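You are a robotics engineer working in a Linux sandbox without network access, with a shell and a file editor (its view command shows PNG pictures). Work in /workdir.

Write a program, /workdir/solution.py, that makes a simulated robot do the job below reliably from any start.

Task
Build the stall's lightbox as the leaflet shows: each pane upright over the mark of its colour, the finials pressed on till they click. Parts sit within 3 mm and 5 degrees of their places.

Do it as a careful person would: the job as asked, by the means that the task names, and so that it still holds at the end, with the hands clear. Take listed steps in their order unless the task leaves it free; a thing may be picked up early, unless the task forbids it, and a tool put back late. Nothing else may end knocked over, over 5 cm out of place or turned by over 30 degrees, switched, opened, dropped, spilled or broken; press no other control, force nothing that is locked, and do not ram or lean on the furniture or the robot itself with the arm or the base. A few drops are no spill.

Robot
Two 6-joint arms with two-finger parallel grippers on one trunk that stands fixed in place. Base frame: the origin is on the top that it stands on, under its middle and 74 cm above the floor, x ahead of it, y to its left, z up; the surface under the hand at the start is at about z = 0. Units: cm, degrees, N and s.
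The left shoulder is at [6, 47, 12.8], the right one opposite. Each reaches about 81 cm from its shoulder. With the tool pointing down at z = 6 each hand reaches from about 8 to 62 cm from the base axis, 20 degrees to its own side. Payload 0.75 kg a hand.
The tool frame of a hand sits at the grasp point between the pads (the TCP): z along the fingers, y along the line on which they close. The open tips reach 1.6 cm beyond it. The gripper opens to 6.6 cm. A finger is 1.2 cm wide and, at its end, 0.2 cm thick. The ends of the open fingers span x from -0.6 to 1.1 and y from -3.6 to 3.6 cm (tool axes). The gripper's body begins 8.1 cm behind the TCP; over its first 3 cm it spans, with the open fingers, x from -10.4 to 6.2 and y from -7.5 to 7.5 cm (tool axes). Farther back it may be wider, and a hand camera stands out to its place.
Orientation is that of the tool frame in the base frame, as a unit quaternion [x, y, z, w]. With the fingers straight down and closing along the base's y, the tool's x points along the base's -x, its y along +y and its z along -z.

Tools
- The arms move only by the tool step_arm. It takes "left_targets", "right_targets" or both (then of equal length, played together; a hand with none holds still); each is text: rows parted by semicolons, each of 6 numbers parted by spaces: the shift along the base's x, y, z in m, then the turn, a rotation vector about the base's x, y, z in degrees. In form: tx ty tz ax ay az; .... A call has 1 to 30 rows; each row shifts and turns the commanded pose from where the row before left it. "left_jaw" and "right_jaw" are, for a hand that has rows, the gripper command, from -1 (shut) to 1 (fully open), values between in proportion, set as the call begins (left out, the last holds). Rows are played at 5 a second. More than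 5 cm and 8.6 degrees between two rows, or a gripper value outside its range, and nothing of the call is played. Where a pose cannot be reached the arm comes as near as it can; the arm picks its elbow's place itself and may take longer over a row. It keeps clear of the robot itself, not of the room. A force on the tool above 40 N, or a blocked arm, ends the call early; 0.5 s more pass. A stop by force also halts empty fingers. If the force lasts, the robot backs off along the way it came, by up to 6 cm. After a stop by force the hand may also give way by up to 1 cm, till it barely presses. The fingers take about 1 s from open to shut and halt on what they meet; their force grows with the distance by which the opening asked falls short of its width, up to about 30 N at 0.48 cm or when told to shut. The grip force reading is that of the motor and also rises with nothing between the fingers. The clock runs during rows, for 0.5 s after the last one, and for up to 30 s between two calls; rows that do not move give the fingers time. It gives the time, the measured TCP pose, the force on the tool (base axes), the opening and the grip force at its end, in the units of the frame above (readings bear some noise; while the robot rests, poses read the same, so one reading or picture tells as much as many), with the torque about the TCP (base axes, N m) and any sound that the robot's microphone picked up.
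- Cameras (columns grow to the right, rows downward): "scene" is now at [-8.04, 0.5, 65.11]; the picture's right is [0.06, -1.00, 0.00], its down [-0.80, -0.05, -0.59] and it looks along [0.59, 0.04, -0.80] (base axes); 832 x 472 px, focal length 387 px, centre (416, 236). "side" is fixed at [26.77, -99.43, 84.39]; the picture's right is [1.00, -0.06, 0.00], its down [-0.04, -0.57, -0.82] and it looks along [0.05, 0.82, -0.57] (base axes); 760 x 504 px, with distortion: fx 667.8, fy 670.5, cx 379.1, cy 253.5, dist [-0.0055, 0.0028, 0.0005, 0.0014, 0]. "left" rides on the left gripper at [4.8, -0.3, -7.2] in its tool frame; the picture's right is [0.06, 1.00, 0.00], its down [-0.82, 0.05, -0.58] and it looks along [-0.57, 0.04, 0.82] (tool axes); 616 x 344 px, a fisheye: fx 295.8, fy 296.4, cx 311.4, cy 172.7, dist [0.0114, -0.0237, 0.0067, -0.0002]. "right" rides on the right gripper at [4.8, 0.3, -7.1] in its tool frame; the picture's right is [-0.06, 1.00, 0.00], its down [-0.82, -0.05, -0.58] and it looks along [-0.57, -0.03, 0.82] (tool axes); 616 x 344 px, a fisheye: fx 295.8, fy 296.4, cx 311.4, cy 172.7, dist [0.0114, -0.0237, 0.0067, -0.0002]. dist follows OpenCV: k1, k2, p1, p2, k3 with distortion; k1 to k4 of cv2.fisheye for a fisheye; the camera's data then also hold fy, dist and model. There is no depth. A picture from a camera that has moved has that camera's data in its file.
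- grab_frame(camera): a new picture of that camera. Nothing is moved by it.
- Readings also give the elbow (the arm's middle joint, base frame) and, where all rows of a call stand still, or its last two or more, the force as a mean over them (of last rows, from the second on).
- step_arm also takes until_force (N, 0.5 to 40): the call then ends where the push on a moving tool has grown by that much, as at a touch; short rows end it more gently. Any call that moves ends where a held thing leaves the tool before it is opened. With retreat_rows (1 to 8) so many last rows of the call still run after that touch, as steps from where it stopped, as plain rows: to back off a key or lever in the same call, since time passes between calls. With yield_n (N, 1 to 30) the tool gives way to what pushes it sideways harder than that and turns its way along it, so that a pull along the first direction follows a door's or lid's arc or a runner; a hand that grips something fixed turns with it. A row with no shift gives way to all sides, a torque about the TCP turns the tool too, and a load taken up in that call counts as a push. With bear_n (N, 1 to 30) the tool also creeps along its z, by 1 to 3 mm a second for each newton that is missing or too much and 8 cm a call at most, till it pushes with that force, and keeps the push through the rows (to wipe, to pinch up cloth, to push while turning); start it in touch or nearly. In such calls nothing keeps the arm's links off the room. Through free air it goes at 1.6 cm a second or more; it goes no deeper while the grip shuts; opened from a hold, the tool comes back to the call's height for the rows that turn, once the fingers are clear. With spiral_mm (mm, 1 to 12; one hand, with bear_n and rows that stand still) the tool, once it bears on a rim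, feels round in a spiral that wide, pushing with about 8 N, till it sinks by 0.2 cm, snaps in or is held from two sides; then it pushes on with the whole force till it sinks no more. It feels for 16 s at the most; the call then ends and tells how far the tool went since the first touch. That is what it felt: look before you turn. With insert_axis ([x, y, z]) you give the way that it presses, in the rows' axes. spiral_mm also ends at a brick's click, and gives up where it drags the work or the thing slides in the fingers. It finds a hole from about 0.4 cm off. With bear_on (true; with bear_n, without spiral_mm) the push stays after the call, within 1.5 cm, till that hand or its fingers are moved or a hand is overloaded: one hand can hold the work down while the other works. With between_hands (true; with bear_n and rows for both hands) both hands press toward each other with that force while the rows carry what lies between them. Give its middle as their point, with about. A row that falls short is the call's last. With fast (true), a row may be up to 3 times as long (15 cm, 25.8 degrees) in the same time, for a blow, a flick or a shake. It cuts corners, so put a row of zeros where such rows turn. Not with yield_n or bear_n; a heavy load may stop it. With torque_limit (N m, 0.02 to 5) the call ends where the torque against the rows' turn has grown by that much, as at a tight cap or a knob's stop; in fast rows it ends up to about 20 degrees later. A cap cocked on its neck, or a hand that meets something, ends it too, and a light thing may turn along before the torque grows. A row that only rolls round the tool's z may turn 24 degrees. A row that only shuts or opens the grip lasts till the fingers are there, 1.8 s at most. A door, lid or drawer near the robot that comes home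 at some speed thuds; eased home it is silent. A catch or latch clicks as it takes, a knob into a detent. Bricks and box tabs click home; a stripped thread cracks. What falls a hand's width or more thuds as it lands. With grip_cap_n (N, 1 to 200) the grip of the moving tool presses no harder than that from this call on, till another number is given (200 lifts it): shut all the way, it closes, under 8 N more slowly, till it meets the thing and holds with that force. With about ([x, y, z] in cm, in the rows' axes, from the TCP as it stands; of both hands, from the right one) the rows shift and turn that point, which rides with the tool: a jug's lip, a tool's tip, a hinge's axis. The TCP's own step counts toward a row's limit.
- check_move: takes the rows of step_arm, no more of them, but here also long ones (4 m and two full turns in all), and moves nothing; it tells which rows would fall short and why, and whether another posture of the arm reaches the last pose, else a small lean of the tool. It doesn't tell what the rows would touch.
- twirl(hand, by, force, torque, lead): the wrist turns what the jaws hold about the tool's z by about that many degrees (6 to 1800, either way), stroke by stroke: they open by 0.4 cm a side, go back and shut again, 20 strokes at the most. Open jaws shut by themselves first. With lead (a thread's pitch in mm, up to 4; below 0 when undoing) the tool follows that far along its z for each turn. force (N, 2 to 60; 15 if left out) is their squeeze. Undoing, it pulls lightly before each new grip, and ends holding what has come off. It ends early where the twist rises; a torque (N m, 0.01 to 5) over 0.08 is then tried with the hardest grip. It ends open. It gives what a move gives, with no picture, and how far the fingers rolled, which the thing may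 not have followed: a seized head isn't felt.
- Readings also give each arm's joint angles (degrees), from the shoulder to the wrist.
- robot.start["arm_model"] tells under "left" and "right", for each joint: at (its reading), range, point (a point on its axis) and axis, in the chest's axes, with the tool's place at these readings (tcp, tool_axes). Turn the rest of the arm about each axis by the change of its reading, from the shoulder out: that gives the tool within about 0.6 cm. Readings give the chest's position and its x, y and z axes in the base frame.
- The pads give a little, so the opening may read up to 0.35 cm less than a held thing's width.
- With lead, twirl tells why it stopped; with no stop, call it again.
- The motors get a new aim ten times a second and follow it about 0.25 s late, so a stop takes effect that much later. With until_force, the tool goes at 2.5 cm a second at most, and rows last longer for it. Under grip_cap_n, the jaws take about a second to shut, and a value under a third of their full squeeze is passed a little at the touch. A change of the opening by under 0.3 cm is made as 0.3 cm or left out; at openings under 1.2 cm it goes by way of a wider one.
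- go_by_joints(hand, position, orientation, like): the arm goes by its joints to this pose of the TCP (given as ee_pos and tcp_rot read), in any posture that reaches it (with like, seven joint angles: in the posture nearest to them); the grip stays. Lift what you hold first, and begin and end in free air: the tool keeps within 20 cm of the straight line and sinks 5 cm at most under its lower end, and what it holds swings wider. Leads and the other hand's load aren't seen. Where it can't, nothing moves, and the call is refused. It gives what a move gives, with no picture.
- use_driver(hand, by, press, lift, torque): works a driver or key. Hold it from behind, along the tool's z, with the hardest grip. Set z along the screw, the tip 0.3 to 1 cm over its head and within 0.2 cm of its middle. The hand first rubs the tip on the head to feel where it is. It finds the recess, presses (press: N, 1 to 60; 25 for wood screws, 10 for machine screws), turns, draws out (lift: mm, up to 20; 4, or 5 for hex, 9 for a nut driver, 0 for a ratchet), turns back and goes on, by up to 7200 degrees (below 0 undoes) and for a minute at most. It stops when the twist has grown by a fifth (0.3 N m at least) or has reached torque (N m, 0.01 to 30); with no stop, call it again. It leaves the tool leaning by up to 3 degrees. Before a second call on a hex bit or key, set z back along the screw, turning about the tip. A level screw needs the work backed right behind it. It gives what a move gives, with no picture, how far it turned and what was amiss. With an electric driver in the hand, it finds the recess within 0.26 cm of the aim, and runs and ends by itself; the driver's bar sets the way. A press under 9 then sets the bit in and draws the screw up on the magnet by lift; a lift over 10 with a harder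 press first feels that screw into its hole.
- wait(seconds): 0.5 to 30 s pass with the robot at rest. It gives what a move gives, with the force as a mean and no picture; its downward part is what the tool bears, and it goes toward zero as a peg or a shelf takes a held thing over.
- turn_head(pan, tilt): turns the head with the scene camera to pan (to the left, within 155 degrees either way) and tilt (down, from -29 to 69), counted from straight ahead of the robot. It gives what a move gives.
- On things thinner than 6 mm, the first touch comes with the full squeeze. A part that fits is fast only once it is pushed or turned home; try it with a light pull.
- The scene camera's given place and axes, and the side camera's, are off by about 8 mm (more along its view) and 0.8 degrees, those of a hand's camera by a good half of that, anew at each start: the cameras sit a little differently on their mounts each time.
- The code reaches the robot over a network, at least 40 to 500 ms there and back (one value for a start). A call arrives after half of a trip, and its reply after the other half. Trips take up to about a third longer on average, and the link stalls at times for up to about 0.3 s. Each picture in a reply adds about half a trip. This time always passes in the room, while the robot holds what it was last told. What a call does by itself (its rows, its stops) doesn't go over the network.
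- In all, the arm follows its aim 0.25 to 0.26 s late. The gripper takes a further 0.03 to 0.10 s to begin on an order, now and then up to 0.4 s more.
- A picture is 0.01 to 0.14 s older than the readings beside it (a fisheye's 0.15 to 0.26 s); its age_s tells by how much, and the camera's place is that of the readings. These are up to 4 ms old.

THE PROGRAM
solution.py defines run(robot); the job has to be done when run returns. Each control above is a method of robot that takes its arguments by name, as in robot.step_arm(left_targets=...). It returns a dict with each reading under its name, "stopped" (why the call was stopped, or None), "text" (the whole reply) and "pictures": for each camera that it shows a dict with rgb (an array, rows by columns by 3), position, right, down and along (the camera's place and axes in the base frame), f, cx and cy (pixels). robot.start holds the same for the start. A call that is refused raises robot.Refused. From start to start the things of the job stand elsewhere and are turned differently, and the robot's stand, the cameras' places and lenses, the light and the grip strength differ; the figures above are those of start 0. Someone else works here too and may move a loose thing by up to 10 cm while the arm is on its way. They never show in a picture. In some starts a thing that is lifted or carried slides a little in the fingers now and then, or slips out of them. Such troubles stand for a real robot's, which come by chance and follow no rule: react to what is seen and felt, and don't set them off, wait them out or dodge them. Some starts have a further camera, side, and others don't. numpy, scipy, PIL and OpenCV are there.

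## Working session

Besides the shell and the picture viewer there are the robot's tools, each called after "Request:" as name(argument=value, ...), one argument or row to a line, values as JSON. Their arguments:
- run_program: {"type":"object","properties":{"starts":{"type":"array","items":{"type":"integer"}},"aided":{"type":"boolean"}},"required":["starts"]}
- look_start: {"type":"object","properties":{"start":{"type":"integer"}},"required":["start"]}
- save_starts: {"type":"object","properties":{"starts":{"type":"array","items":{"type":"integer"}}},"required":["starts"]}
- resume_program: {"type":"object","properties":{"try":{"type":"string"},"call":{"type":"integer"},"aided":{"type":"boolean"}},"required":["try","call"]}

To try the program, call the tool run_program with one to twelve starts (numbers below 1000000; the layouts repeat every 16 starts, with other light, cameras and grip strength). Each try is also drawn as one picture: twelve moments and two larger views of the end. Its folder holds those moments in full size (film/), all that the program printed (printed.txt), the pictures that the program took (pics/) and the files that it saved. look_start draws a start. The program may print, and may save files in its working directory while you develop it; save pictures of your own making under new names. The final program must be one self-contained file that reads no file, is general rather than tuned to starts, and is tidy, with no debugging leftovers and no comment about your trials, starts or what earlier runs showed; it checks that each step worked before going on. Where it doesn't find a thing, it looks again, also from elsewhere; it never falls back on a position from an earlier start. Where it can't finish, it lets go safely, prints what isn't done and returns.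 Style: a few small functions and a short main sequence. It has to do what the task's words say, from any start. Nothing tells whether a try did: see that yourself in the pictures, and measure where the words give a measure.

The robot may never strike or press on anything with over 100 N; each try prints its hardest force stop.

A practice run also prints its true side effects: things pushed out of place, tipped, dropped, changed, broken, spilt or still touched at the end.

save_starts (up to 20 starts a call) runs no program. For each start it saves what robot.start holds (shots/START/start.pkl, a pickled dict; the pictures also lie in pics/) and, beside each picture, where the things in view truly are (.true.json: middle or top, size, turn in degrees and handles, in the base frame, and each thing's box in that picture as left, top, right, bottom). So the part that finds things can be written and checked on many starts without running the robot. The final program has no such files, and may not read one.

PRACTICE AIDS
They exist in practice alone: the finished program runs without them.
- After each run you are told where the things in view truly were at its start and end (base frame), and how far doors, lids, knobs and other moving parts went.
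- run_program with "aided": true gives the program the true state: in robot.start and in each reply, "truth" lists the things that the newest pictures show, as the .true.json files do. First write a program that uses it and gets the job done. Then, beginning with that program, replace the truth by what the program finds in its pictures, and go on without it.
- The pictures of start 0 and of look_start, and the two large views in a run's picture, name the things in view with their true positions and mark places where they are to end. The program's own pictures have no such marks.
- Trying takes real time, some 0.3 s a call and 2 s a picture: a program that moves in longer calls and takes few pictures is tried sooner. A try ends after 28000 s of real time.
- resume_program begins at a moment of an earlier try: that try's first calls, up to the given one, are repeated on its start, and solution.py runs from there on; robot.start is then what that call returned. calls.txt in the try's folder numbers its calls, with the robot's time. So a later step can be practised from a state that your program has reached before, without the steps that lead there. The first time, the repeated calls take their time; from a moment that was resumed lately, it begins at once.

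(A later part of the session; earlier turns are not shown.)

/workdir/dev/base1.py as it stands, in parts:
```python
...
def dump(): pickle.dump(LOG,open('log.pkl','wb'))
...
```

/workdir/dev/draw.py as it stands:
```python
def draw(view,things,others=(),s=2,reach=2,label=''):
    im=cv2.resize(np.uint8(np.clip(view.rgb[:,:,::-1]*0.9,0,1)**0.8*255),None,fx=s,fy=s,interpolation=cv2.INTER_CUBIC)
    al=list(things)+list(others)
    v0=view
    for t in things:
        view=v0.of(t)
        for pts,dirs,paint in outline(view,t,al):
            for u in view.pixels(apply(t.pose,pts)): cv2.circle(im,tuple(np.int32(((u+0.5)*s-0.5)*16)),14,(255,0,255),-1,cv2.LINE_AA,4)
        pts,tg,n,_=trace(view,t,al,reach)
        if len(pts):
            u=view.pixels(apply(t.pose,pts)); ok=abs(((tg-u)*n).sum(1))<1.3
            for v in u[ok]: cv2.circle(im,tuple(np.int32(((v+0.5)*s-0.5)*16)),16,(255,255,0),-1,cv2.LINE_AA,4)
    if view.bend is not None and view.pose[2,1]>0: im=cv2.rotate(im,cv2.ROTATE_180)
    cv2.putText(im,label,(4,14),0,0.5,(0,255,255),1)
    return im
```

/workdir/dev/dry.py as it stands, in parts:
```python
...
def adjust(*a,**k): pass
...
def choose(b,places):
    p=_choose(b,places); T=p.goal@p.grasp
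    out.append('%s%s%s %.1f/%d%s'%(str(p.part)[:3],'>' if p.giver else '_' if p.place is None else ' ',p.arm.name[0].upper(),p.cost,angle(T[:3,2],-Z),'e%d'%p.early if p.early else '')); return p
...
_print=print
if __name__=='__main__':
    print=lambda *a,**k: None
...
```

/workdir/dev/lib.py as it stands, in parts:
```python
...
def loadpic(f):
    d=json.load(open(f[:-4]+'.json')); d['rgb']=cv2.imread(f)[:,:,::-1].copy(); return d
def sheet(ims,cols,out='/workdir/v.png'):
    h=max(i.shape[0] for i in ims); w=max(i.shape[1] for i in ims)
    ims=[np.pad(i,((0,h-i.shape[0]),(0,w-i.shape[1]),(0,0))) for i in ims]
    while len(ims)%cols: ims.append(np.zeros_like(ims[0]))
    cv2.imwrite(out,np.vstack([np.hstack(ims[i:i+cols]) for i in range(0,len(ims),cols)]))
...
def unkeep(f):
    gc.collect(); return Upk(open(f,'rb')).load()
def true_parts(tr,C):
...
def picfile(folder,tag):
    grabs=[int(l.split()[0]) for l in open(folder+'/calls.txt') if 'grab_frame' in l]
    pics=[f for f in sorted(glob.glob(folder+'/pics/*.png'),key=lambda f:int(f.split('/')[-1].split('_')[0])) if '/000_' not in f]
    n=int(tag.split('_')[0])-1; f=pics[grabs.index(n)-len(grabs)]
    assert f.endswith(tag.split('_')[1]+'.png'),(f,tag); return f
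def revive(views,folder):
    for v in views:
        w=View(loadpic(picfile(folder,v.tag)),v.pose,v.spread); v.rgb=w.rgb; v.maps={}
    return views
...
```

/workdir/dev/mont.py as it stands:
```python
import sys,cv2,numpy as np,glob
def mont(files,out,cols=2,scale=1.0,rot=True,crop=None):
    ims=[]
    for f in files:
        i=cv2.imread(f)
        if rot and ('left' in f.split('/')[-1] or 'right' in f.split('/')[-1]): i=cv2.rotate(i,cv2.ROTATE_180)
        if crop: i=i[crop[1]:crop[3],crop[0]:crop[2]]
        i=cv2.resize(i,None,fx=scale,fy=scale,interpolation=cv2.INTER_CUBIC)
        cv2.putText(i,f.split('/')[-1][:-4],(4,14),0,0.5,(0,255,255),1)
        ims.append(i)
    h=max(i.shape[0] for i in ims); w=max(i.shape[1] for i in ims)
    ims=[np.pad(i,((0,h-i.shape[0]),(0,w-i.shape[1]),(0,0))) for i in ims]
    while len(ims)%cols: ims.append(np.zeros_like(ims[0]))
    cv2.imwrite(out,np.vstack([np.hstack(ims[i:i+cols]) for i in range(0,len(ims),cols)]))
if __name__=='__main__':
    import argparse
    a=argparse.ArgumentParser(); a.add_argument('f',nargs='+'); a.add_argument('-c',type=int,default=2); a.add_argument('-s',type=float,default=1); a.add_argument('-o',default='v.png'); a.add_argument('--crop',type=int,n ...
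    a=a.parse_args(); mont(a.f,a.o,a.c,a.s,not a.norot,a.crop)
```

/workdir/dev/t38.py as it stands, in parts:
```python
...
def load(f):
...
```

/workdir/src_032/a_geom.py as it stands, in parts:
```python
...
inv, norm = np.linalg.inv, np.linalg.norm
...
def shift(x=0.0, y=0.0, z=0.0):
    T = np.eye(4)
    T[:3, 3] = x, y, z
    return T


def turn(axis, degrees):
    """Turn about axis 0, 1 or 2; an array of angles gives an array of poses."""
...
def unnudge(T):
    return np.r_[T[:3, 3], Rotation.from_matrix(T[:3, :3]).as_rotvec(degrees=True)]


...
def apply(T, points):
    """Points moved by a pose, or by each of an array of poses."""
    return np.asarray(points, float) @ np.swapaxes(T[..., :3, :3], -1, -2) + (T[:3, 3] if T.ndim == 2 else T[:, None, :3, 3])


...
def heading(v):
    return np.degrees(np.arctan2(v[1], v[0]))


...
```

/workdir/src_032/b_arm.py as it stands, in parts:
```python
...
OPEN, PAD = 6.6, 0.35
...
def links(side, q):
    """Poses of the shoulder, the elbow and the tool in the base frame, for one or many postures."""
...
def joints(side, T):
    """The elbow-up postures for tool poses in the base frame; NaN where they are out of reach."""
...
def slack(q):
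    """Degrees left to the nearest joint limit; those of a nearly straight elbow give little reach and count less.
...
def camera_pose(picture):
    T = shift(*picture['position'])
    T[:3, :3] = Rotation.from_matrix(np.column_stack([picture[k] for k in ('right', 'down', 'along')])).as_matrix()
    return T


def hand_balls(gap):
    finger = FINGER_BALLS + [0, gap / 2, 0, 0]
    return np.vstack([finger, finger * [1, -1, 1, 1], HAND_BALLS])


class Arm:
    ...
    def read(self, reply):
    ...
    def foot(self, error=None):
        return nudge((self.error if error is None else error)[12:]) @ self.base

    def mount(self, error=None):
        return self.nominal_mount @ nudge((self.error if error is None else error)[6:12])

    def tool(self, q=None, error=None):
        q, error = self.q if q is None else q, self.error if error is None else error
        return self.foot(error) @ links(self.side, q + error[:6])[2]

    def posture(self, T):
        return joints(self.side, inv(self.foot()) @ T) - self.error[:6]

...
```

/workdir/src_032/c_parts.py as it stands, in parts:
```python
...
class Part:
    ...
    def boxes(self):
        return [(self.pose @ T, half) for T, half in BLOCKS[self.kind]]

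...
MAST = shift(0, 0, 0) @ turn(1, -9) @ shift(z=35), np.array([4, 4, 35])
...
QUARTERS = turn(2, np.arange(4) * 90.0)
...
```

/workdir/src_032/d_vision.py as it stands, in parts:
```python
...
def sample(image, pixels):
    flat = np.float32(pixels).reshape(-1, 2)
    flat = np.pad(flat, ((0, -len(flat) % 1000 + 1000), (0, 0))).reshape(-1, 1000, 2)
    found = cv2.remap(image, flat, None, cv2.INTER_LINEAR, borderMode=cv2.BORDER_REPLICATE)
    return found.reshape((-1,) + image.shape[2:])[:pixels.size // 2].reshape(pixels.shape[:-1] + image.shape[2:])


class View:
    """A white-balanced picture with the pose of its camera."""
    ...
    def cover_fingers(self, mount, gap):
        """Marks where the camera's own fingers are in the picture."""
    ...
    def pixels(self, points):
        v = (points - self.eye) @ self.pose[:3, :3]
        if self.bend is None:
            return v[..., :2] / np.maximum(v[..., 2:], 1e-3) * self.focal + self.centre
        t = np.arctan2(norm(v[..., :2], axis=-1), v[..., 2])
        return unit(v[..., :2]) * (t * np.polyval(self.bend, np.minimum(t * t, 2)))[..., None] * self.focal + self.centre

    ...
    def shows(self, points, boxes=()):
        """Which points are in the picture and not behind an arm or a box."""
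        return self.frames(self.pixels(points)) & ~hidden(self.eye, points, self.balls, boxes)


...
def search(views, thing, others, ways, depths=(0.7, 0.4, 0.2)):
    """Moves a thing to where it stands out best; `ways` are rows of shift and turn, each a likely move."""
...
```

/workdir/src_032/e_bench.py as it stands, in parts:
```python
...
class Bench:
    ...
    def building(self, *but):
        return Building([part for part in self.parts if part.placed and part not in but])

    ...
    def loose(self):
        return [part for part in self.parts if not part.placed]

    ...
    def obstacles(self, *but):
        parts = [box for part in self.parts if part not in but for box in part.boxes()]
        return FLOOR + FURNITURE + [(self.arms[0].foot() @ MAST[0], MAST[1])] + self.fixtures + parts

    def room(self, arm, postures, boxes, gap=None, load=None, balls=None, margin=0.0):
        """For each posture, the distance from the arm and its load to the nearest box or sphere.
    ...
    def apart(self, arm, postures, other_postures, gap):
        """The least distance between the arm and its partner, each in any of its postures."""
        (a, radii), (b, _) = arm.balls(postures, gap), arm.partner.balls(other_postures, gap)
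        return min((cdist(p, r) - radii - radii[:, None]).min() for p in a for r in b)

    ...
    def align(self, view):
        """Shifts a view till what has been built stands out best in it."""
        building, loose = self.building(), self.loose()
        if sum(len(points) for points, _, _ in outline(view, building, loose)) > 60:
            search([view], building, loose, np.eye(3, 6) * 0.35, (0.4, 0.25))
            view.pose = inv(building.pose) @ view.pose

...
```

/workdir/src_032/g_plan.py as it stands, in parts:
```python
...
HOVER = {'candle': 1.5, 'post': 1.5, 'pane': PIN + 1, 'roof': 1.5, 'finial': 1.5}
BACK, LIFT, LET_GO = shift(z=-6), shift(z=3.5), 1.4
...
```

```bash
cd /workdir; for s in 84 86 88 89; do echo == $s; grep -B1 "Setback" runs/032_start$s/printed.txt | grep -v '^--' | cut -c1-200; grep "grooves\|splay" runs/032_start$s/printed.txt | cut -c1-150; done
```

```text
== 84
   in fetch/pick/creep/play #619 [('left', 0.0, 'finial'), ('right', 6.55, 'None')]
Setback: the left arm was stopped: stopped in row 8 (left hand): the held thing left the tool; the commanded pose is now the measured one.
   in choose/choose/lose #813 [('left', 3.01, 'None'), ('right', 6.61, 'None')]
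Setback: the finial cannot be taken.
   grooves 2 post true [ 8.5 33.   9. ] yaw 180 tilt 0 | est-true [ 0.04  0.02 -0.22] yaw -175.6 tilt 0.4
   grooves 1 post true [ 8.5 21.   9. ] yaw 180 tilt 0 | est-true [-0.15 -0.15 -0.15] yaw 169.7 tilt 0.7
   grooves 2 post true [ 8.5 27.   9. ] yaw 90 tilt 0 | est-true [-0.19 -0.16 -0.15] yaw 99.3 tilt 1.7
   grooves 2 post true [ 8.5 15.   9. ] yaw 90 tilt 0 | est-true [ 0.15 -0.22 -0.18] yaw 74.2 tilt 0.7
   splay 0.09
   splay -0.05
   splay 0.09
   splay 0.52
== 86
   in fetch/pick/seize/lose #641 [('left', 6.61, 'None'), ('right', 2.96, 'None')]
Setback: the finial is not where it was.
   grooves 2 post true [ 8.5 27.   9. ] yaw 90 tilt 0 | est-true [ 0.29 -0.13 -0.16] yaw 84.5 tilt 1.3
   grooves 2 post true [ 8.5 33.   9. ] yaw -180 tilt 0 | est-true [ 0.44 -0.22 -0.29] yaw 164.3 tilt 1.7
   grooves 3 post true [ 8.5 15.   9. ] yaw 90 tilt 0 | est-true [ 0.01 -0.22 -0.27] yaw 95.3 tilt 0.4
   grooves 0 post true [ 8.5 21.   9. ] yaw -180 tilt 0 | est-true [ 0.42 -0.13 -0.21] yaw 178.2 tilt 2.0
   splay 0.15
   splay 0.09
   splay -0.24
   splay -0.63
== 88
   grooves 1 post true [ 8.5 33.   9. ] yaw -180 tilt 0 | est-true [ 0.02 -0.01 -0.18] yaw -177.3 tilt 0.1
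   grooves 2 post true [ 8.5 21.   9. ] yaw -180 tilt 0 | est-true [-0.03 -0.17 -0.21] yaw 171.8 tilt 0.7
   grooves 3 post true [ 8.5 15.   9. ] yaw 90 tilt 0 | est-true [ 0.06  0.04 -0.21] yaw 92.7 tilt 0.4
   grooves 2 post true [ 8.5 27.   9. ] yaw 90 tilt 0 | est-true [-0.03  0.03 -0.2 ] yaw 88.4 tilt 1.1
   splay 0.32
   splay -0.08
   splay 0.02
   splay -0.06
== 89
   in put_in/put_in/insert/enter/measure_load #233 [('left', 1.68, 'post'), ('right', 6.6, 'None')]
Setback: the post cannot be made out in the fingers.
   in put_in/put_in/insert/enter/measure_load/measure/views/move_on/follow/play #274 [('left', 1.68, 'post'), ('right', 6.6, 'None')]
Setback: the right arm was stopped: out of reach.
   in put_in/put_in/insert/enter/measure_load/measure/views/move_on/follow/play #288 [('left', 1.68, 'post'), ('right', 6.6, 'None')]
Setback: the right arm was stopped: out of reach.
   in fetch/pick/seize #893 [('left', 6.6, 'None'), ('right', 6.6, 'None')]
Setback: the finial is not quite where it seemed to be.
   grooves 1 post true [ 8.5 33.   9. ] yaw 180 tilt 0 | est-true [ 0.33  0.08 -0.16] yaw -176.9 tilt 1.6
   grooves 2 post true [ 8.5 27.   9. ] yaw 90 tilt 0 | est-true [ 0.2  -0.05 -0.16] yaw 84.0 tilt 0.5
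   grooves 4 post true [ 8.5 15.   9. ] yaw 90 tilt 0 | est-true [-0.11  0.06 -0.17] yaw 92.3 tilt 0.4
   grooves 0 post true [ 8.5 21.   9. ] yaw 180 tilt 0 | est-true [ 0.43  0.04 -0.18] yaw 166.4 tilt 1.3
   splay -0.33
   splay 0.37
   splay 0.09
   splay 0.20
```

```bash
cd /workdir; ls runs/032_start83/k* | tail -25 | head -8; cat > dev/t50.py <<'EOF'
exec(open('/workdir/dev/lib.py').read())
import itertools
b,tr,C,(marks,step,places)=unkeep(sorted(glob.glob('runs/032_start83/k*c416.pkl'))[0])
L,R=b.arms; p=L.held
print('grasp now',unnudge(inv(L.grip)), 'tool z in part', inv(L.grip)[:3,2], 'q',L.q)
own=[pl for pl in places if pl.colour==p.colour]; place=own[0]
g=inv(L.grip)
for spin,early in itertools.product((0,180),(0,1,2,3)):
    at=place.pose@turn(2,spin)@g
    hs=(place.entry+HOVER['pane'],early,(place.entry+early)/2)
    st=[shift(z=z)@at for z in hs]+[shift(z=early)@at@BACK]
    q=L.posture(np.array(st)); boxes=b.obstacles(p)
    print(spin,early,'slack',slack(q),'room',[b.room(L,q[k:k+1],boxes[2:],gap,margin=0.6)[0].round(2) if np.isfinite(q[k]).all() else None for k,gap in enumerate((0.4,1.8,0.4,1.8))])
b0,tr,C,(marks,step,places)=unkeep(sorted(glob.glob('runs/032_start83/k*c386.pkl'))[0])
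plan=choose(b0,places); print(plan.part,plan.cost,'taker grasp',unnudge(plan.grasp),plan.grasp[:3,2],'giver',unnudge(plan.giver[0]),plan.giver[0][:3,2],plan.early)
EOF
python3 dev/t50.py; python3 dev/mont.py runs/032_start83/s038*.jpg runs/032_start83/s039*.jpg -c 1 --norot; grep -n "out of reach\|body" runs/032_start89/printed.txt | cut -c1-250
```

```text
runs/032_start83/k005_step_c188.pkl
runs/032_start83/k006_step_c229.pkl
runs/032_start83/k007_step_c270.pkl
runs/032_start83/k008_step_c331.pkl
runs/032_start83/k009_step_c386.pkl
runs/032_start83/k010_step_c416.pkl
runs/032_start83/k011_step_c417.pkl
runs/032_start83/k012_step_c418.pkl
grasp now [  -0.14    0.09    9.72  123.9  -124.95    7.91] tool z in part [ 0.02 -0.11 -0.99] q [  53.79   39.63   17.9    -5.16  120.46 -130.06]
0 0 slack [-99.    13.85  10.19  10.83] room [None, np.float64(1.77), np.float64(4.29), np.float64(4.19)]
0 1 slack [-99.    13.37   9.82  10.11] room [None, np.float64(2.39), np.float64(4.36), np.float64(4.54)]
0 2 slack [-99.    12.85   9.43   9.33] room [None, np.float64(2.99), np.float64(4.49), np.float64(4.85)]
0 3 slack [-99.    12.3    9.03   8.49] room [None, np.float64(3.51), np.float64(4.66), np.float64(5.33)]
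180 0 slack [-99.    11.29   6.97   6.64] room [None, np.float64(1.77), np.float64(4.29), np.float64(4.19)]
180 1 slack [-99.    10.74   6.5    5.65] room [None, np.float64(2.39), np.float64(4.36), np.float64(4.54)]
180 2 slack [-99.    10.16   6.01   4.51] room [None, np.float64(2.99), np.float64(4.49), np.float64(4.85)]
180 3 slack [-99.     9.52   5.47   3.13] room [None, np.float64(3.51), np.float64(4.66), np.float64(5.33)]
pink pane 4.548096947332306 taker grasp [   0.      0.38    8.64  122.05 -122.05   10.68] [-0.   -0.17 -0.98] giver [  0.    -3.2    8.9  -90.73  90.73  52.38] [ 0.    0.87 -0.5 ] 0
55:   #274 t=550  ["right hand out of reach, approached as far as the arm can: row 11 (row 11: the arm would meet the robot's body; short by 1.3 cm and 3.0 degrees)"]
57:Setback: the right arm was stopped: out of reach.
60:   #288 t=574  ["right hand out of reach, approached as far as the arm can: row 13 (row 13: the arm would meet the robot's body; short by 1.5 cm and 4.0 degrees)"]
62:Setback: the right arm was stopped: out of reach.
```

View /workdir/v.png

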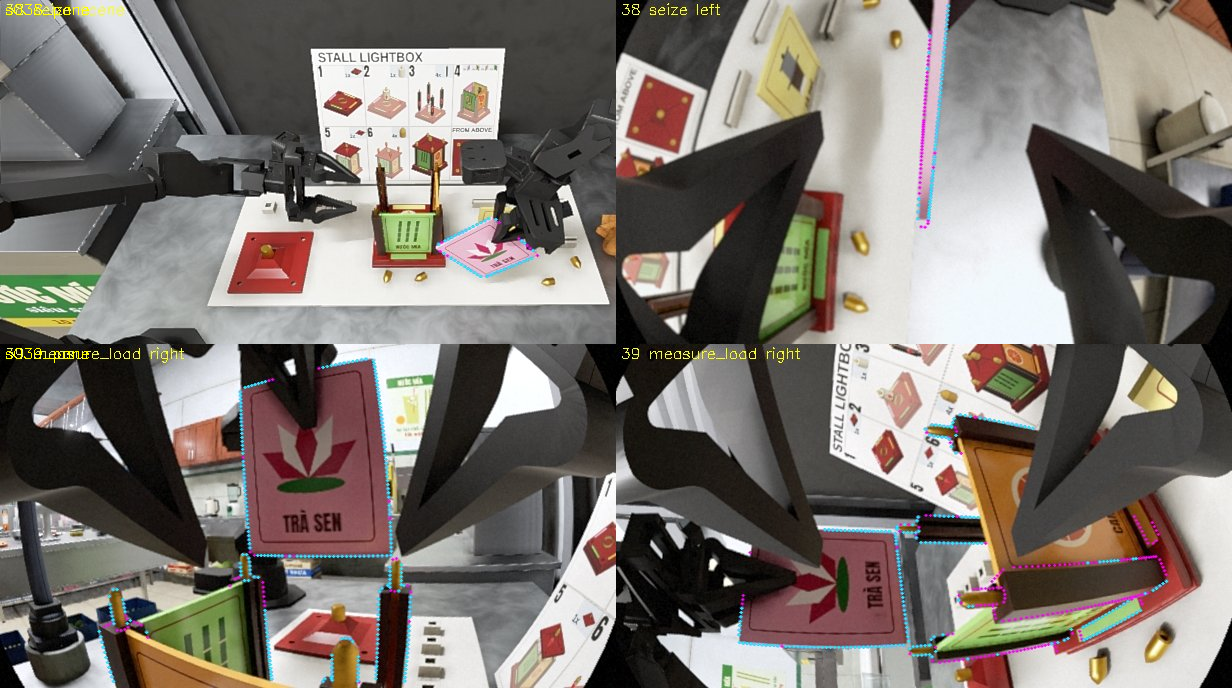

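```bash
cd /workdir; grep -l "robot's body\|meet the" runs/0*/printed.txt | tr '\n' ' '; echo; grep -h "would meet" runs/0*/printed.txt | cut -c1-200; ls runs/032_start89/k* | sed -n 5,12p; sed -n '272,276p;287,289p' runs/032_start89/calls.txt | cut -c1-300; cat > dev/t51.py <<'EOF'
exec(open('/workdir/dev/lib.py').read())
for f in sorted(glob.glob('runs/032_start89/k*_c2[78]*.pkl')):
    b,tr,C,_=unkeep(f); L,R=b.arms
    print(f,'R q',R.q,'slack',slack(R.q),'tool base',links(R.side,R.q)[2][:3,3],'z',links(R.side,R.q)[2][:3,2],'wrist',apply(links(R.side,R.q)[2],[0,0,-20]),'elbow',links(R.side,R.q)[1][:3,3])
    print('  L q',L.q,'apart',b.apart(R,R.q[None],L.q[None],OPEN),'mast',b.room(R,R.q[None],[(L.foot()@MAST[0],MAST[1])],OPEN))
EOF
python3 dev/t51.py
```

```text
runs/031_start77/printed.txt runs/032_start89/printed.txt runs/032_start90/printed.txt 
   #236 t=566  ["right hand out of reach, approached as far as the arm can: row 14 (row 14: the arm would meet the robot's body; short by 1.7 cm and 4.0 degrees)"]
   #274 t=550  ["right hand out of reach, approached as far as the arm can: row 11 (row 11: the arm would meet the robot's body; short by 1.3 cm and 3.0 degrees)"]
   #288 t=574  ["right hand out of reach, approached as far as the arm can: row 13 (row 13: the arm would meet the robot's body; short by 1.5 cm and 4.0 degrees)"]
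   #44 t=107  ["left hand out of reach, approached as far as the arm can: row 14 (row 14: the arm would meet the robot's body; short by 2.2 cm and 6.0 degrees)"]
runs/032_start89/k005_step_c187.pkl
runs/032_start89/k006_step_c234.pkl
runs/032_start89/k007_step_c275.pkl
runs/032_start89/k008_step_c290.pkl
runs/032_start89/k009_step_c321.pkl
runs/032_start89/k010_step_c440.pkl
runs/032_start89/k011_step_c511.pkl
runs/032_start89/k012_step_c562.pkl
272 547.1 s step_arm
273 547.3 s grab_frame
274 550.4 s step_arm
275 551.7 s step_arm
276 553.3 s step_arm
287 570.8 s grab_frame
288 574.3 s step_arm
289 575.6 s step_arm
runs/032_start89/k007_step_c275.pkl R q [ 62.64 -28.78 148.73  -5.24  66.09 -40.79] slack 16.26863043770399 tool base [ 14.24 -34.71   7.16] z [ 0.03 -0.13 -0.99] wrist [ 13.71 -32.11  26.98] elbow [  1.76 -55.19  41.96]
  L q [ 58.79  31.78  70.35  30.73  45.8  -47.88] apart 19.133753203413242 mast [20.8]
```

```bash
cd /workdir; cat dev/t46.py; ls runs/032_start90/pics | head -50 | tr '\n' ' '; sed -n '43,70p' runs/032_start90/calls.txt | cut -c1-60
```

```text
exec(open('/workdir/dev/lib.py').read())
def dips(view,post,others,refit=True):
    out=[]; boxes=[box for other in others for box in other.boxes()]
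    heights = np.arange(3.5, 14, 0.5)
    spine = apply(post.pose, np.outer(heights, Z))
    d=norm(spine.mean(0) - view.eye)
    if d > 32 or view.shows(spine, boxes).mean() < 0.3: return out
    seems = Part('post', post.pose)
    search([view], seems, others, np.diag([0.3, 0.3, 0, 0, 0, 0]), (0.4, 0.25))
    for k, face in enumerate(seems.pose @ QUARTERS):
        points = apply(face, [[0.8, y, z] for z in heights for y in np.linspace(-0.6, 0.6, 9)])
        rows = view.shows(points, boxes).reshape(-1, 9).all(1)
        h=heading(apply(inv(face), view.eye))
        if abs(h) < 35 and rows.sum() > 4:
            rgb = sample(view.rgb, view.pixels(points)).reshape(-1, 9, 3)[rows] + 0.02
            blue = np.median(np.log(rgb[..., 2] / rgb[..., 0]), axis=0)
            dip = min(blue[:2].max(), blue[-2:].max()) - blue[3:6].min()
            out.append((k,h,d,rows.sum(),dip,angle(view.eye-spine.mean(0),post.pose[:3,2])))
    return out
R=[]
for f in sorted(glob.glob('/workdir/runs/031*/v*post.pkl')):
    b,tr,C,vs,things,before=vload(f); post=[t for t in things if isinstance(t,Part)][0]
    c=apply(post.pose,[0,0,8.05]); t=min([t for t in tr if 'post' in t['name']],key=lambda t:norm(np.array(t['centre'])-[C[0],C[1],0]-c))
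    off=int(round((t['yaw']-heading(post.pose[:,0]))/90))%4
    for v in vs:
        v.pose=v.fitted
        for r in dips(v.of(post),post,b.others(post)): R.append(((r[0]-off)%4<2,len(vs),off)+r[1:])
R=np.array(R,float); np.save('/tmp/dips.npy',R)
for n in (2,3):
  for g in (0,1):
    for lo,hi in ((0,25),(25,35)):
        m=(R[:,0]==g)&(R[:,1]==n)&(abs(R[:,3])>=lo)&(abs(R[:,3])<hi); d=R[m,6]
        if m.any(): print('views',n,'groove',g,lo,hi,m.sum(),np.percentile(d,[0,2,10,50,90,98,100]),'pos',(d>.45).sum(),'neg',(d<.15).sum())
000_left.json 000_left.png 000_right.json 000_right.png 000_scene.json 000_scene.png 000_side.json 000_side.png 005_scene.json 005_scene.png 007_left.json 007_left.png 010_left.json 010_left.png 012_left.json 012_left.png 015_left.json 015_left.png 019_right.json 019_right.png 021_right.json 021_right.png 024_right.json 024_right.png 026_right.json 026_right.png 030_left.json 030_left.png 033_left.json 033_left.png 035_left.json 035_left.png 038_left.json 038_left.png 042_right.json 042_right.png 045_right.json 045_right.png 047_right.json 047_right.png 050_right.json 050_right.png 055_scene.json 055_scene.png 060_left.json 060_left.png 063_left.json 063_left.png 066_left.json 066_left.png 43 86.4 s grab_frame
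44 106.7 s step_arm
45 112.5 s step_arm
46 112.6 s grab_frame
47 119.3 s step_arm
48 119.4 s grab_frame
49 128.0 s step_arm
50 128.2 s grab_frame
51 130.6 s step_arm
52 130.7 s grab_frame
53 135.0 s step_arm
54 135.1 s grab_frame
55 138.3 s step_arm
56 138.4 s grab_frame
57 141.4 s step_arm
58 141.5 s grab_frame
59 148.3 s step_arm
60 148.4 s grab_frame
61 154.8 s step_arm
62 154.9 s grab_frame
63 161.4 s step_arm
64 161.5 s grab_frame
65 168.8 s step_arm
66 168.9 s grab_frame
67 177.3 s step_arm
68 179.3 s step_arm
69 179.4 s grab_frame
70 186.5 s step_arm
```

```bash
cd /workdir; cat > dev/t51.py <<'EOF'
exec(open('/workdir/dev/lib.py').read())
for f in ['runs/032_start89/k007_step_c275.pkl','runs/032_start89/k008_step_c290.pkl']:
    b,tr,C,_=unkeep(f); L,R=b.arms
    sh,el,T=links(R.side,R.q); hb=hand_balls(OPEN); P=apply(T,hb[:,:3]); d=norm(P[:,:2]-[6,-47],axis=1)-hb[:,3]
    print(R.q); 
    for k in np.argsort(d)[:5]: print('  ',hb[k],P[k],'from axis %.1f'%d[k],'in shoulder frame',apply(inv(sh),P[k]))
EOF
python3 dev/t51.py; python3 - <<'EOF'
import cv2
a=cv2.imread('/workdir/start0/pics/000_side.png'); cv2.imwrite('/workdir/v.png',cv2.resize(a,None,fx=1.5,fy=1.5))
EOF
```

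```text
[ 62.64 -28.78 148.73  -5.24  66.09 -40.79]
   [ 1.65  4.9  -6.4   1.7 ] [  9.8  -36.78  13.77] from axis 9.2 in shoulder frame [ 9.95  1.32 -4.36]
   [ 1.3  5.7 -9.9  1.9] [  8.84 -36.21  17.2 ] from axis 9.3 in shoulder frame [11.66  2.43 -1.39]
   [ 1.45  4.5  -4.    1.2 ] [ 10.2  -36.79  11.36] from axis 9.8 in shoulder frame [ 8.94  0.96 -6.55]
   [ 0.95  4.1  -2.2   0.9 ] [ 10.49 -36.44   9.51] from axis 10.6 in shoulder frame [ 8.44  0.86 -8.39]
   [ 1.3  3.  -9.9  1.9] [ 11.44 -35.48  17.17] from axis 10.8 in shoulder frame [13.27  0.46 -2.3 ]
[ 71.14 -15.13 143.2  -20.04  75.24 -44.12]
   [ 1.65  4.9  -6.4   1.7 ] [ 12.41 -36.54  14.19] from axis 10.6 in shoulder frame [11.91 -2.68 -1.78]
   [ 1.45  4.5  -4.    1.2 ] [ 13.11 -37.26  11.96] from axis 10.9 in shoulder frame [10.9  -3.58 -3.82]
   [ 1.3  5.7 -9.9  1.9] [ 10.87 -35.16  17.14] from axis 10.9 in shoulder frame [13.47 -0.78  0.86]
   [ 0.95  4.1  -2.2   0.9 ] [ 13.54 -37.49  10.12] from axis 11.2 in shoulder frame [10.34 -4.06 -5.58]
   [ 0.65  3.8  -0.8   0.7 ] [ 13.92 -37.74   8.72] from axis 11.5 in shoulder frame [ 9.86 -4.5  -6.89]
```

View /workdir/v.png

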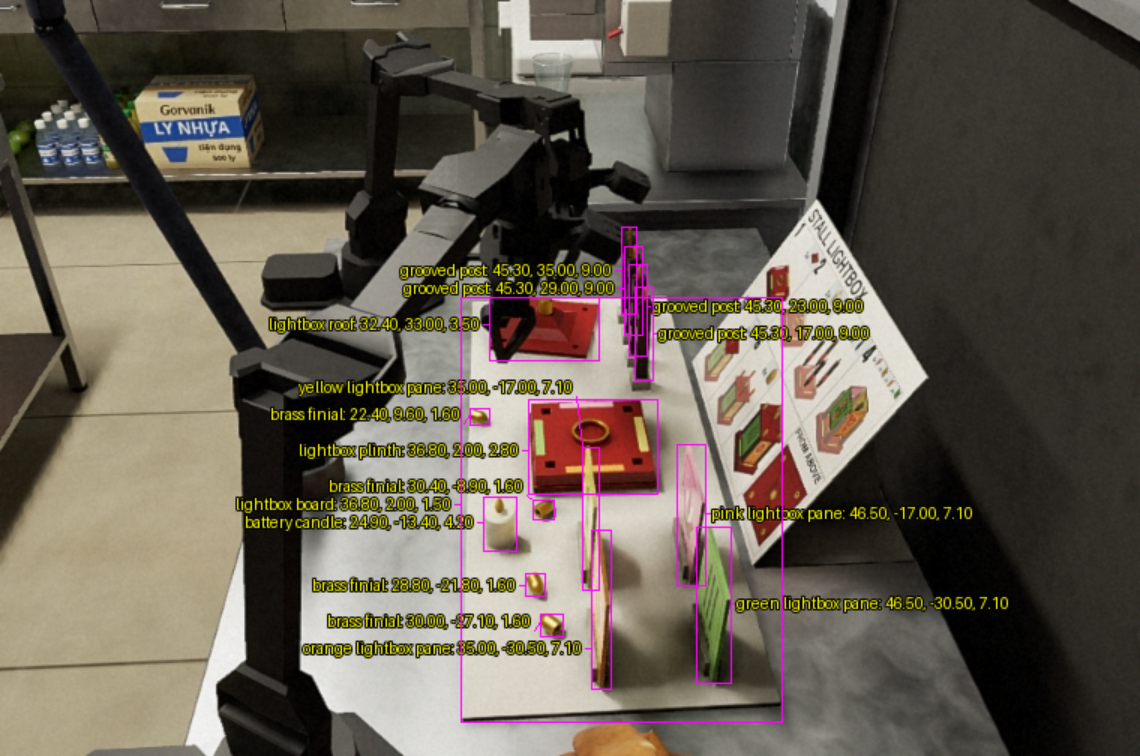

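```bash
cd /workdir; ls runs/032_start90/pics/*.png | sed -n '22,36p' | tr '\n' ' '; python3 - <<'EOF'
exec(open('/workdir/dev/lib.py').read())
fo='/workdir/runs/032_start90'
ims=[]
for n in (62,64,66,69):
    f=picfile(fo,'%03d_left'%(n+1)); print(n,f); ims.append(cv2.imread(f))
sheet(ims,2)
EOF
```

```text
runs/032_start90/pics/055_scene.png runs/032_start90/pics/060_left.png runs/032_start90/pics/063_left.png runs/032_start90/pics/066_left.png runs/032_start90/pics/068_left.png runs/032_start90/pics/071_left.png runs/032_start90/pics/073_left.png runs/032_start90/pics/075_left.png runs/032_start90/pics/078_left.png runs/032_start90/pics/080_left.png runs/032_start90/pics/083_left.png runs/032_start90/pics/085_left.png runs/032_start90/pics/089_left.png runs/032_start90/pics/091_left.png runs/032_start90/pics/094_left.png 62 /workdir/runs/032_start90/pics/080_left.png
64 /workdir/runs/032_start90/pics/083_left.png
66 /workdir/runs/032_start90/pics/085_left.png
69 /workdir/runs/032_start90/pics/089_left.png
```

View /workdir/v.png

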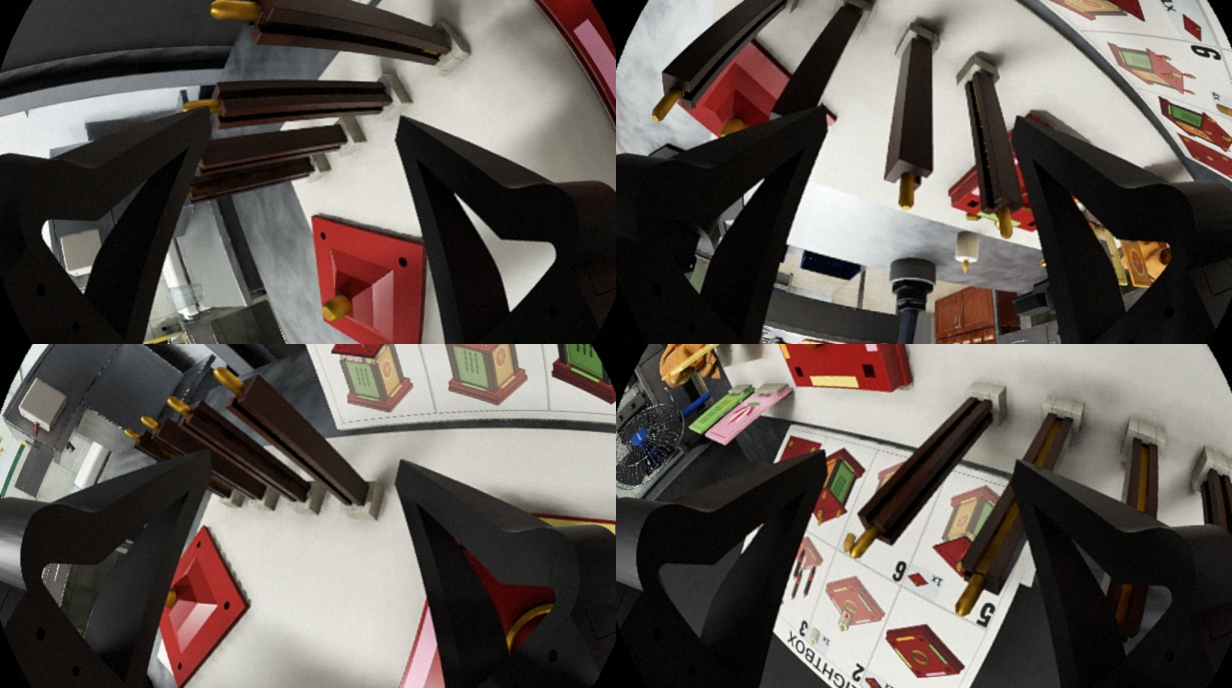

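```bash
cd /workdir; cat > dev/t52.py <<'EOF'
# gathers survey views (tour + groove inspections) with their calibrated poses
exec(open('/workdir/dev/lib.py').read())
def survey(fo):
    ks=sorted(glob.glob(fo+'/k*_tour_*.pkl')); st=sorted(glob.glob(fo+'/k*_step_*.pkl'))
    if not ks: return
    b,tr,C,(views,tr0)=unkeep(ks[0]); n0=int(ks[0].split('_c')[-1][:-4])
    job=[l for l in open(fo+'/printed.txt') if l.startswith('JOB')]
    if not job: return
    n1=int(job[0].split()[1][1:])
    views=[v for v in revive(views,fo)]
    grabs=[int(l.split()[0]) for l in open(fo+'/calls.txt') if 'grab_frame' in l]
    b.parts=true_parts(tr0,C); extra=[]
    for n in [n for n in grabs if n0<n<=n1]:
        try: f=picfile(fo,'%03d_left'%(n+1)); a=b.arms[0]
        except AssertionError: f=picfile(fo,'%03d_right'%(n+1)); a=b.arms[1]
        pic=loadpic(f); q=joints(a.side,camera_pose(pic)@inv(a.nominal_mount))
        if not np.isfinite(q).all(): continue
        v=View(pic,a.tool(q)@a.mount(),np.r_[[0.25]*3,[0.6]*3],a); v.cover_fingers(a.mount(),OPEN); v.tag='%03d'%n
        b.align(v); adjust([v],[b.building()],b.loose()); v.maps={}; extra.append(v)
    return b,views,extra
if __name__=='__main__':
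    R=[]; rng=np.random.default_rng(0)
    for fo in sorted(glob.glob('/workdir/runs/03[012]_*')):
        try: s=survey(fo)
        except Exception as e: print(fo,repr(e)[:80]); continue
        if not s: continue
        b,views,extra=s; posts=[p for p in b.parts if p.kind=='post']; n=len(R)
        for v in views+extra:
            if v.arm is None: continue
            for post in posts:
                others=b.others(post); boxes=[box for o in others for box in o.boxes()]; heights=np.arange(3.5,14,0.5)
                spine=apply(post.pose,np.outer(heights,Z))
                if norm(spine.mean(0)-v.eye)>32 or v.shows(spine,boxes).mean()<0.3: continue
                for err in (-14,-7,0,7,14):
                    seems=Part('post',post.pose@turn(2,err)); search([v],seems,others,np.diag([0.3,0.3,0,0,0,0])[:2],(0.4,0.25))
                    for k,face in enumerate(seems.pose@QUARTERS):
                        h=heading(apply(inv(face),v.eye))
                        if abs(h)>60: continue
                        pts=apply(face,[[0.8,y,z] for z in heights for y in np.linspace(-0.9,0.9,13)]); rows=v.shows(pts,boxes).reshape(-1,13)[:,2:-2].all(1)
                        if rows.sum()>4:
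                            rgb=sample(v.rgb,v.pixels(pts)).reshape(-1,13,3)[rows]+0.02
                            R.append(dict(run=fo[-11:],tag=v.tag,groove=k<2,err=err,h=h,rows=rows.sum(),d=norm(spine.mean(0)-v.eye),blue=np.median(np.log(rgb[...,2]/rgb[...,0]),0),lum=np.median(np.log(rgb),0)))
            v.maps={}
        print(fo,len(extra),len(R)-n,flush=True)
    pickle.dump(R,open('/tmp/faces.pkl','wb'))
EOF
time timeout 560 python3 dev/t52.py
```

```text
/workdir/runs/030_start48 6 112
/workdir/runs/030_start49 4 92
/workdir/runs/030_start50 7 148
/workdir/runs/030_start52 9 163
/workdir/runs/030_start56 6 97
/workdir/runs/030_start57 7 162
/workdir/runs/031_start68 3 101
/workdir/runs/031_start71 5 131
/workdir/runs/031_start72 5 95
/workdir/runs/031_start75 6 106
/workdir/runs/031_start76 4 112
/workdir/runs/031_start77 6 130
/workdir/runs/032_start83 7 176
/workdir/runs/032_start84 7 158
/workdir/runs/032_start86 8 133
/workdir/runs/032_start88 8 167
/workdir/runs/032_start89 7 170
/workdir/runs/032_start90 12 292
real	0m34.602s
user	0m34.180s
sys	0m0.216s
```

```bash
cd /workdir; cat > dev/t53.py <<'EOF'
import pickle,numpy as np
np.set_printoptions(suppress=True,linewidth=170,precision=2)
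R=pickle.load(open('/tmp/faces.pkl','rb'))
def dip(p,a=2): 
    p=p[a:len(p)-a]; m=len(p)//2
    return min(p[:m-1].max(),p[m+2:].max())-p[m-1:m+2].min()
for r in R:
    b=r['blue'][2:-2]; r['brass']=min(b[:2].max(),b[-2:].max())-b[3:6].min()
    l=r['lum'][:,0][2:-2]; r['dark']=min(l[:3].max(),l[-3:].max())-l[3:6].min()
    l=r['lum'][:,:2].mean(1)[2:-2]; r['dark2']=min(l[:3].max(),l[-3:].max())-l[3:6].min()
    r['th']=r['h']+r['err']
P=[0,2,10,25,50,75,90,98,100]
for f in ('brass','dark'):
  print(f)
  for lo,hi in ((0,15),(15,25),(25,35),(35,45),(45,60)):
    for g in (False,True):
        for errs in ((0,),(-14,14)):
            d=[r[f] for r in R if r['groove']==g and lo<=abs(r['h'])<hi and r['err'] in errs]
            print('  h',lo,hi,'groove' if g else 'plain ','err',errs[-1],len(d),np.percentile(d,P))
EOF
python3 dev/t53.py
```

```text
brass
  h 0 15 plain  err 0 29 [-0.08 -0.06 -0.01  0.03  0.04  0.09  0.11  0.18  0.21]
  h 0 15 plain  err 14 60 [-0.08 -0.06 -0.05 -0.03 -0.01  0.02  0.05  0.1   0.19]
  h 0 15 groove err 0 90 [-0.58 -0.48 -0.04  0.76  1.01  1.23  1.38  1.5   1.52]
  h 0 15 groove err 14 197 [-0.62 -0.3   0.61  0.8   0.99  1.14  1.27  1.42  1.55]
  h 15 25 plain  err 0 33 [-0.07 -0.06 -0.05 -0.04 -0.02  0.01  0.04  0.14  0.29]
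  h 15 25 plain  err 14 41 [-0.15 -0.09 -0.05 -0.03 -0.01  0.01  0.04  0.07  0.07]
  h 15 25 groove err 0 81 [-1.07 -0.7   0.49  0.7   0.98  1.12  1.23  1.36  1.47]
  h 15 25 groove err 14 140 [-1.05 -0.8  -0.25  0.21  0.63  0.89  1.16  1.34  1.51]
  h 25 35 plain  err 0 13 [-0.05 -0.04 -0.03 -0.03 -0.01  0.01  0.02  0.05  0.06]
  h 25 35 plain  err 14 40 [-0.3  -0.28 -0.13 -0.06 -0.01  0.    0.02  0.1   0.31]
  h 25 35 groove err 0 54 [-1.12 -0.77  0.22  0.47  0.97  1.18  1.31  1.38  1.43]
  h 25 35 groove err 14 100 [-1.   -0.88 -0.33  0.06  0.72  1.    1.22  1.35  1.41]
  h 35 45 plain  err 0 20 [-0.07 -0.06 -0.03 -0.03 -0.02 -0.    0.01  0.03  0.03]
  h 35 45 plain  err 14 46 [-0.39 -0.38 -0.17 -0.07 -0.03 -0.    0.01  0.04  0.05]
  h 35 45 groove err 0 68 [-0.86 -0.58  0.01  0.15  0.36  0.61  0.92  1.28  1.55]
  h 35 45 groove err 14 143 [-0.46 -0.4  -0.25 -0.08  0.19  0.72  1.    1.17  1.27]
  h 45 60 plain  err 0 32 [-0.07 -0.05 -0.03 -0.02 -0.01  0.    0.02  0.04  0.04]
  h 45 60 plain  err 14 62 [-0.95 -0.44 -0.33 -0.24 -0.1  -0.01  0.01  0.02  0.07]
  h 45 60 groove err 0 92 [-0.21 -0.14 -0.05  0.08  0.2   0.32  0.44  0.73  0.76]
  h 45 60 groove err 14 206 [-0.91 -0.64 -0.37 -0.16  0.09  0.35  0.71  1.14  1.32]
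dark
  h 0 15 plain  err 0 29 [-0.05 -0.04 -0.03 -0.01  0.02  0.05  0.09  0.16  0.2 ]
  h 0 15 plain  err 14 60 [-0.03 -0.03 -0.01  0.    0.04  0.09  0.12  0.15  0.15]
  h 0 15 groove err 0 90 [-0.47 -0.4  -0.3  -0.24 -0.1   0.07  0.28  0.52  0.71]
  h 0 15 groove err 14 197 [-0.42 -0.32 -0.23 -0.15 -0.03  0.13  0.33  0.45  0.65]
  h 15 25 plain  err 0 33 [-0.05 -0.04 -0.01  0.    0.02  0.05  0.07  0.09  0.1 ]
  h 15 25 plain  err 14 41 [-0.07 -0.03 -0.02 -0.    0.04  0.09  0.13  0.16  0.18]
  h 15 25 groove err 0 81 [-0.26 -0.11  0.04  0.16  0.29  0.45  0.61  0.91  1.26]
  h 15 25 groove err 14 140 [-0.98 -0.3  -0.13 -0.02  0.1   0.76  1.38  1.68  1.86]
  h 25 35 plain  err 0 13 [-0.02 -0.02 -0.01 -0.01  0.    0.01  0.02  0.06  0.07]
  h 25 35 plain  err 14 40 [-0.32 -0.13 -0.03 -0.    0.03  0.09  0.16  0.41  0.59]
  h 25 35 groove err 0 54 [-1.16 -0.1   0.37  0.61  0.82  1.11  1.45  1.58  1.88]
  h 25 35 groove err 14 100 [-0.69 -0.63 -0.17  0.05  0.31  0.54  0.87  1.41  2.11]
  h 35 45 plain  err 0 20 [-0.03 -0.03 -0.03 -0.01  0.    0.03  0.04  0.05  0.06]
  h 35 45 plain  err 14 46 [-0.07 -0.04 -0.    0.01  0.03  0.06  0.11  0.19  0.2 ]
  h 35 45 groove err 0 68 [-0.57 -0.34 -0.03  1.04  1.45  1.64  1.79  2.06  2.15]
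  h 35 45 groove err 14 143 [-1.58 -1.28 -0.66  0.02  0.41  0.69  0.95  1.82  2.07]
  h 45 60 plain  err 0 32 [-0.04 -0.04 -0.03 -0.02  0.    0.02  0.07  0.18  0.18]
  h 45 60 plain  err 14 62 [-0.36 -0.26 -0.13 -0.06 -0.01  0.02  0.06  0.21  0.4 ]
  h 45 60 groove err 0 92 [-0.61 -0.51  0.28  0.79  1.25  1.67  1.99  2.38  2.49]
  h 45 60 groove err 14 206 [-1.16 -0.54 -0.26  0.05  0.63  1.22  1.51  1.86  2.02]
```

```bash
cd /workdir; cat >> dev/t53.py <<'EOF'
print('=====')
for r in R:
    for n,sl in (('7',slice(3,10)),('9',slice(2,11)),('5',slice(4,9))):
        r['rough'+n]=max(np.ptp(r['blue'][sl]),np.ptp(r['lum'][sl,0]))
        r['band']=max(r['brass'],r['dark']/2)
for f in ('rough5','rough7','rough9','band'):
  print(f)
  for lo,hi in ((0,25),(25,35),(35,45),(45,60)):
    for g in (False,True):
        d=[r[f] for r in R if r['groove']==g and lo<=abs(r['h'])<hi]
        print('  h',lo,hi,'groove' if g else 'plain ',len(d),np.percentile(d,P))
EOF
python3 dev/t53.py | sed -n '/=====/,$p'
```

```text
=====
rough5
  h 0 25 plain  265 [0.02 0.03 0.04 0.05 0.08 0.12 0.27 1.1  1.4 ]
  h 0 25 groove 840 [0.15 0.47 0.68 0.79 0.97 1.17 1.37 1.65 2.03]
  h 25 35 plain  108 [0.02 0.03 0.04 0.05 0.07 0.11 0.14 0.29 0.83]
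  h 25 35 groove 285 [0.2  0.37 0.71 0.9  1.11 1.4  1.67 1.86 2.09]
  h 35 45 plain  107 [0.02 0.02 0.04 0.05 0.07 0.09 0.13 0.24 0.78]
  h 35 45 groove 320 [0.31 0.44 0.83 1.06 1.3  1.6  1.96 2.37 2.56]
  h 45 60 plain  150 [0.02 0.02 0.03 0.04 0.08 0.14 0.32 0.83 1.07]
  h 45 60 groove 470 [0.13 0.33 0.61 0.95 1.36 1.74 2.28 2.55 2.7 ]
rough7
  h 0 25 plain  265 [0.03 0.04 0.06 0.08 0.11 0.17 0.8  1.19 1.6 ]
  h 0 25 groove 840 [0.37 0.65 0.81 0.94 1.12 1.3  1.47 1.75 2.21]
  h 25 35 plain  108 [0.03 0.04 0.06 0.08 0.11 0.15 0.32 0.89 1.1 ]
  h 25 35 groove 285 [0.5  0.72 0.91 1.07 1.27 1.52 1.75 2.05 2.16]
  h 35 45 plain  107 [0.03 0.04 0.06 0.08 0.12 0.16 0.27 0.41 1.45]
  h 35 45 groove 320 [0.55 0.81 1.03 1.21 1.49 1.78 2.15 2.52 2.95]
  h 45 60 plain  150 [0.02 0.03 0.06 0.08 0.13 0.29 0.68 1.08 1.25]
  h 45 60 groove 470 [0.36 0.53 0.84 1.21 1.52 1.89 2.3  2.62 2.84]
rough9
  h 0 25 plain  265 [0.06 0.08 0.1  0.13 0.19 0.45 1.07 1.36 1.6 ]
  h 0 25 groove 840 [0.53 0.76 0.91 1.05 1.21 1.39 1.55 2.04 2.35]
  h 25 35 plain  108 [0.05 0.07 0.09 0.11 0.14 0.25 0.67 1.14 1.24]
  h 25 35 groove 285 [0.56 0.79 0.98 1.11 1.31 1.57 1.81 2.08 2.3 ]
  h 35 45 plain  107 [0.03 0.07 0.1  0.13 0.17 0.27 0.4  0.73 1.61]
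  h 35 45 groove 320 [0.66 0.85 1.08 1.24 1.54 1.81 2.17 2.53 2.95]
  h 45 60 plain  150 [0.04 0.06 0.09 0.12 0.2  0.53 0.99 1.37 1.47]
  h 45 60 groove 470 [0.42 0.69 0.9  1.25 1.57 1.93 2.31 2.64 2.93]
band
  h 0 25 plain  265 [-0.16 -0.01 -0.    0.01  0.03  0.05  0.08  0.2   0.58]
  h 0 25 groove 840 [-0.12  0.04  0.36  0.72  0.95  1.15  1.3   1.44  1.71]
  h 25 35 plain  108 [-0.02 -0.01 -0.    0.    0.01  0.03  0.05  0.15  0.31]
  h 25 35 groove 285 [-0.58 -0.09  0.1   0.57  0.81  1.02  1.21  1.35  1.43]
  h 35 45 plain  107 [-0.03 -0.01 -0.    0.    0.01  0.03  0.04  0.08  0.1 ]
  h 35 45 groove 320 [-0.28 -0.18 -0.06  0.22  0.67  0.86  1.06  1.23  1.55]
  h 45 60 plain  150 [-0.18 -0.11 -0.03 -0.01  0.    0.02  0.04  0.14  0.2 ]
  h 45 60 groove 470 [-0.58 -0.25 -0.09  0.13  0.53  0.73  0.92  1.15  1.32]
```

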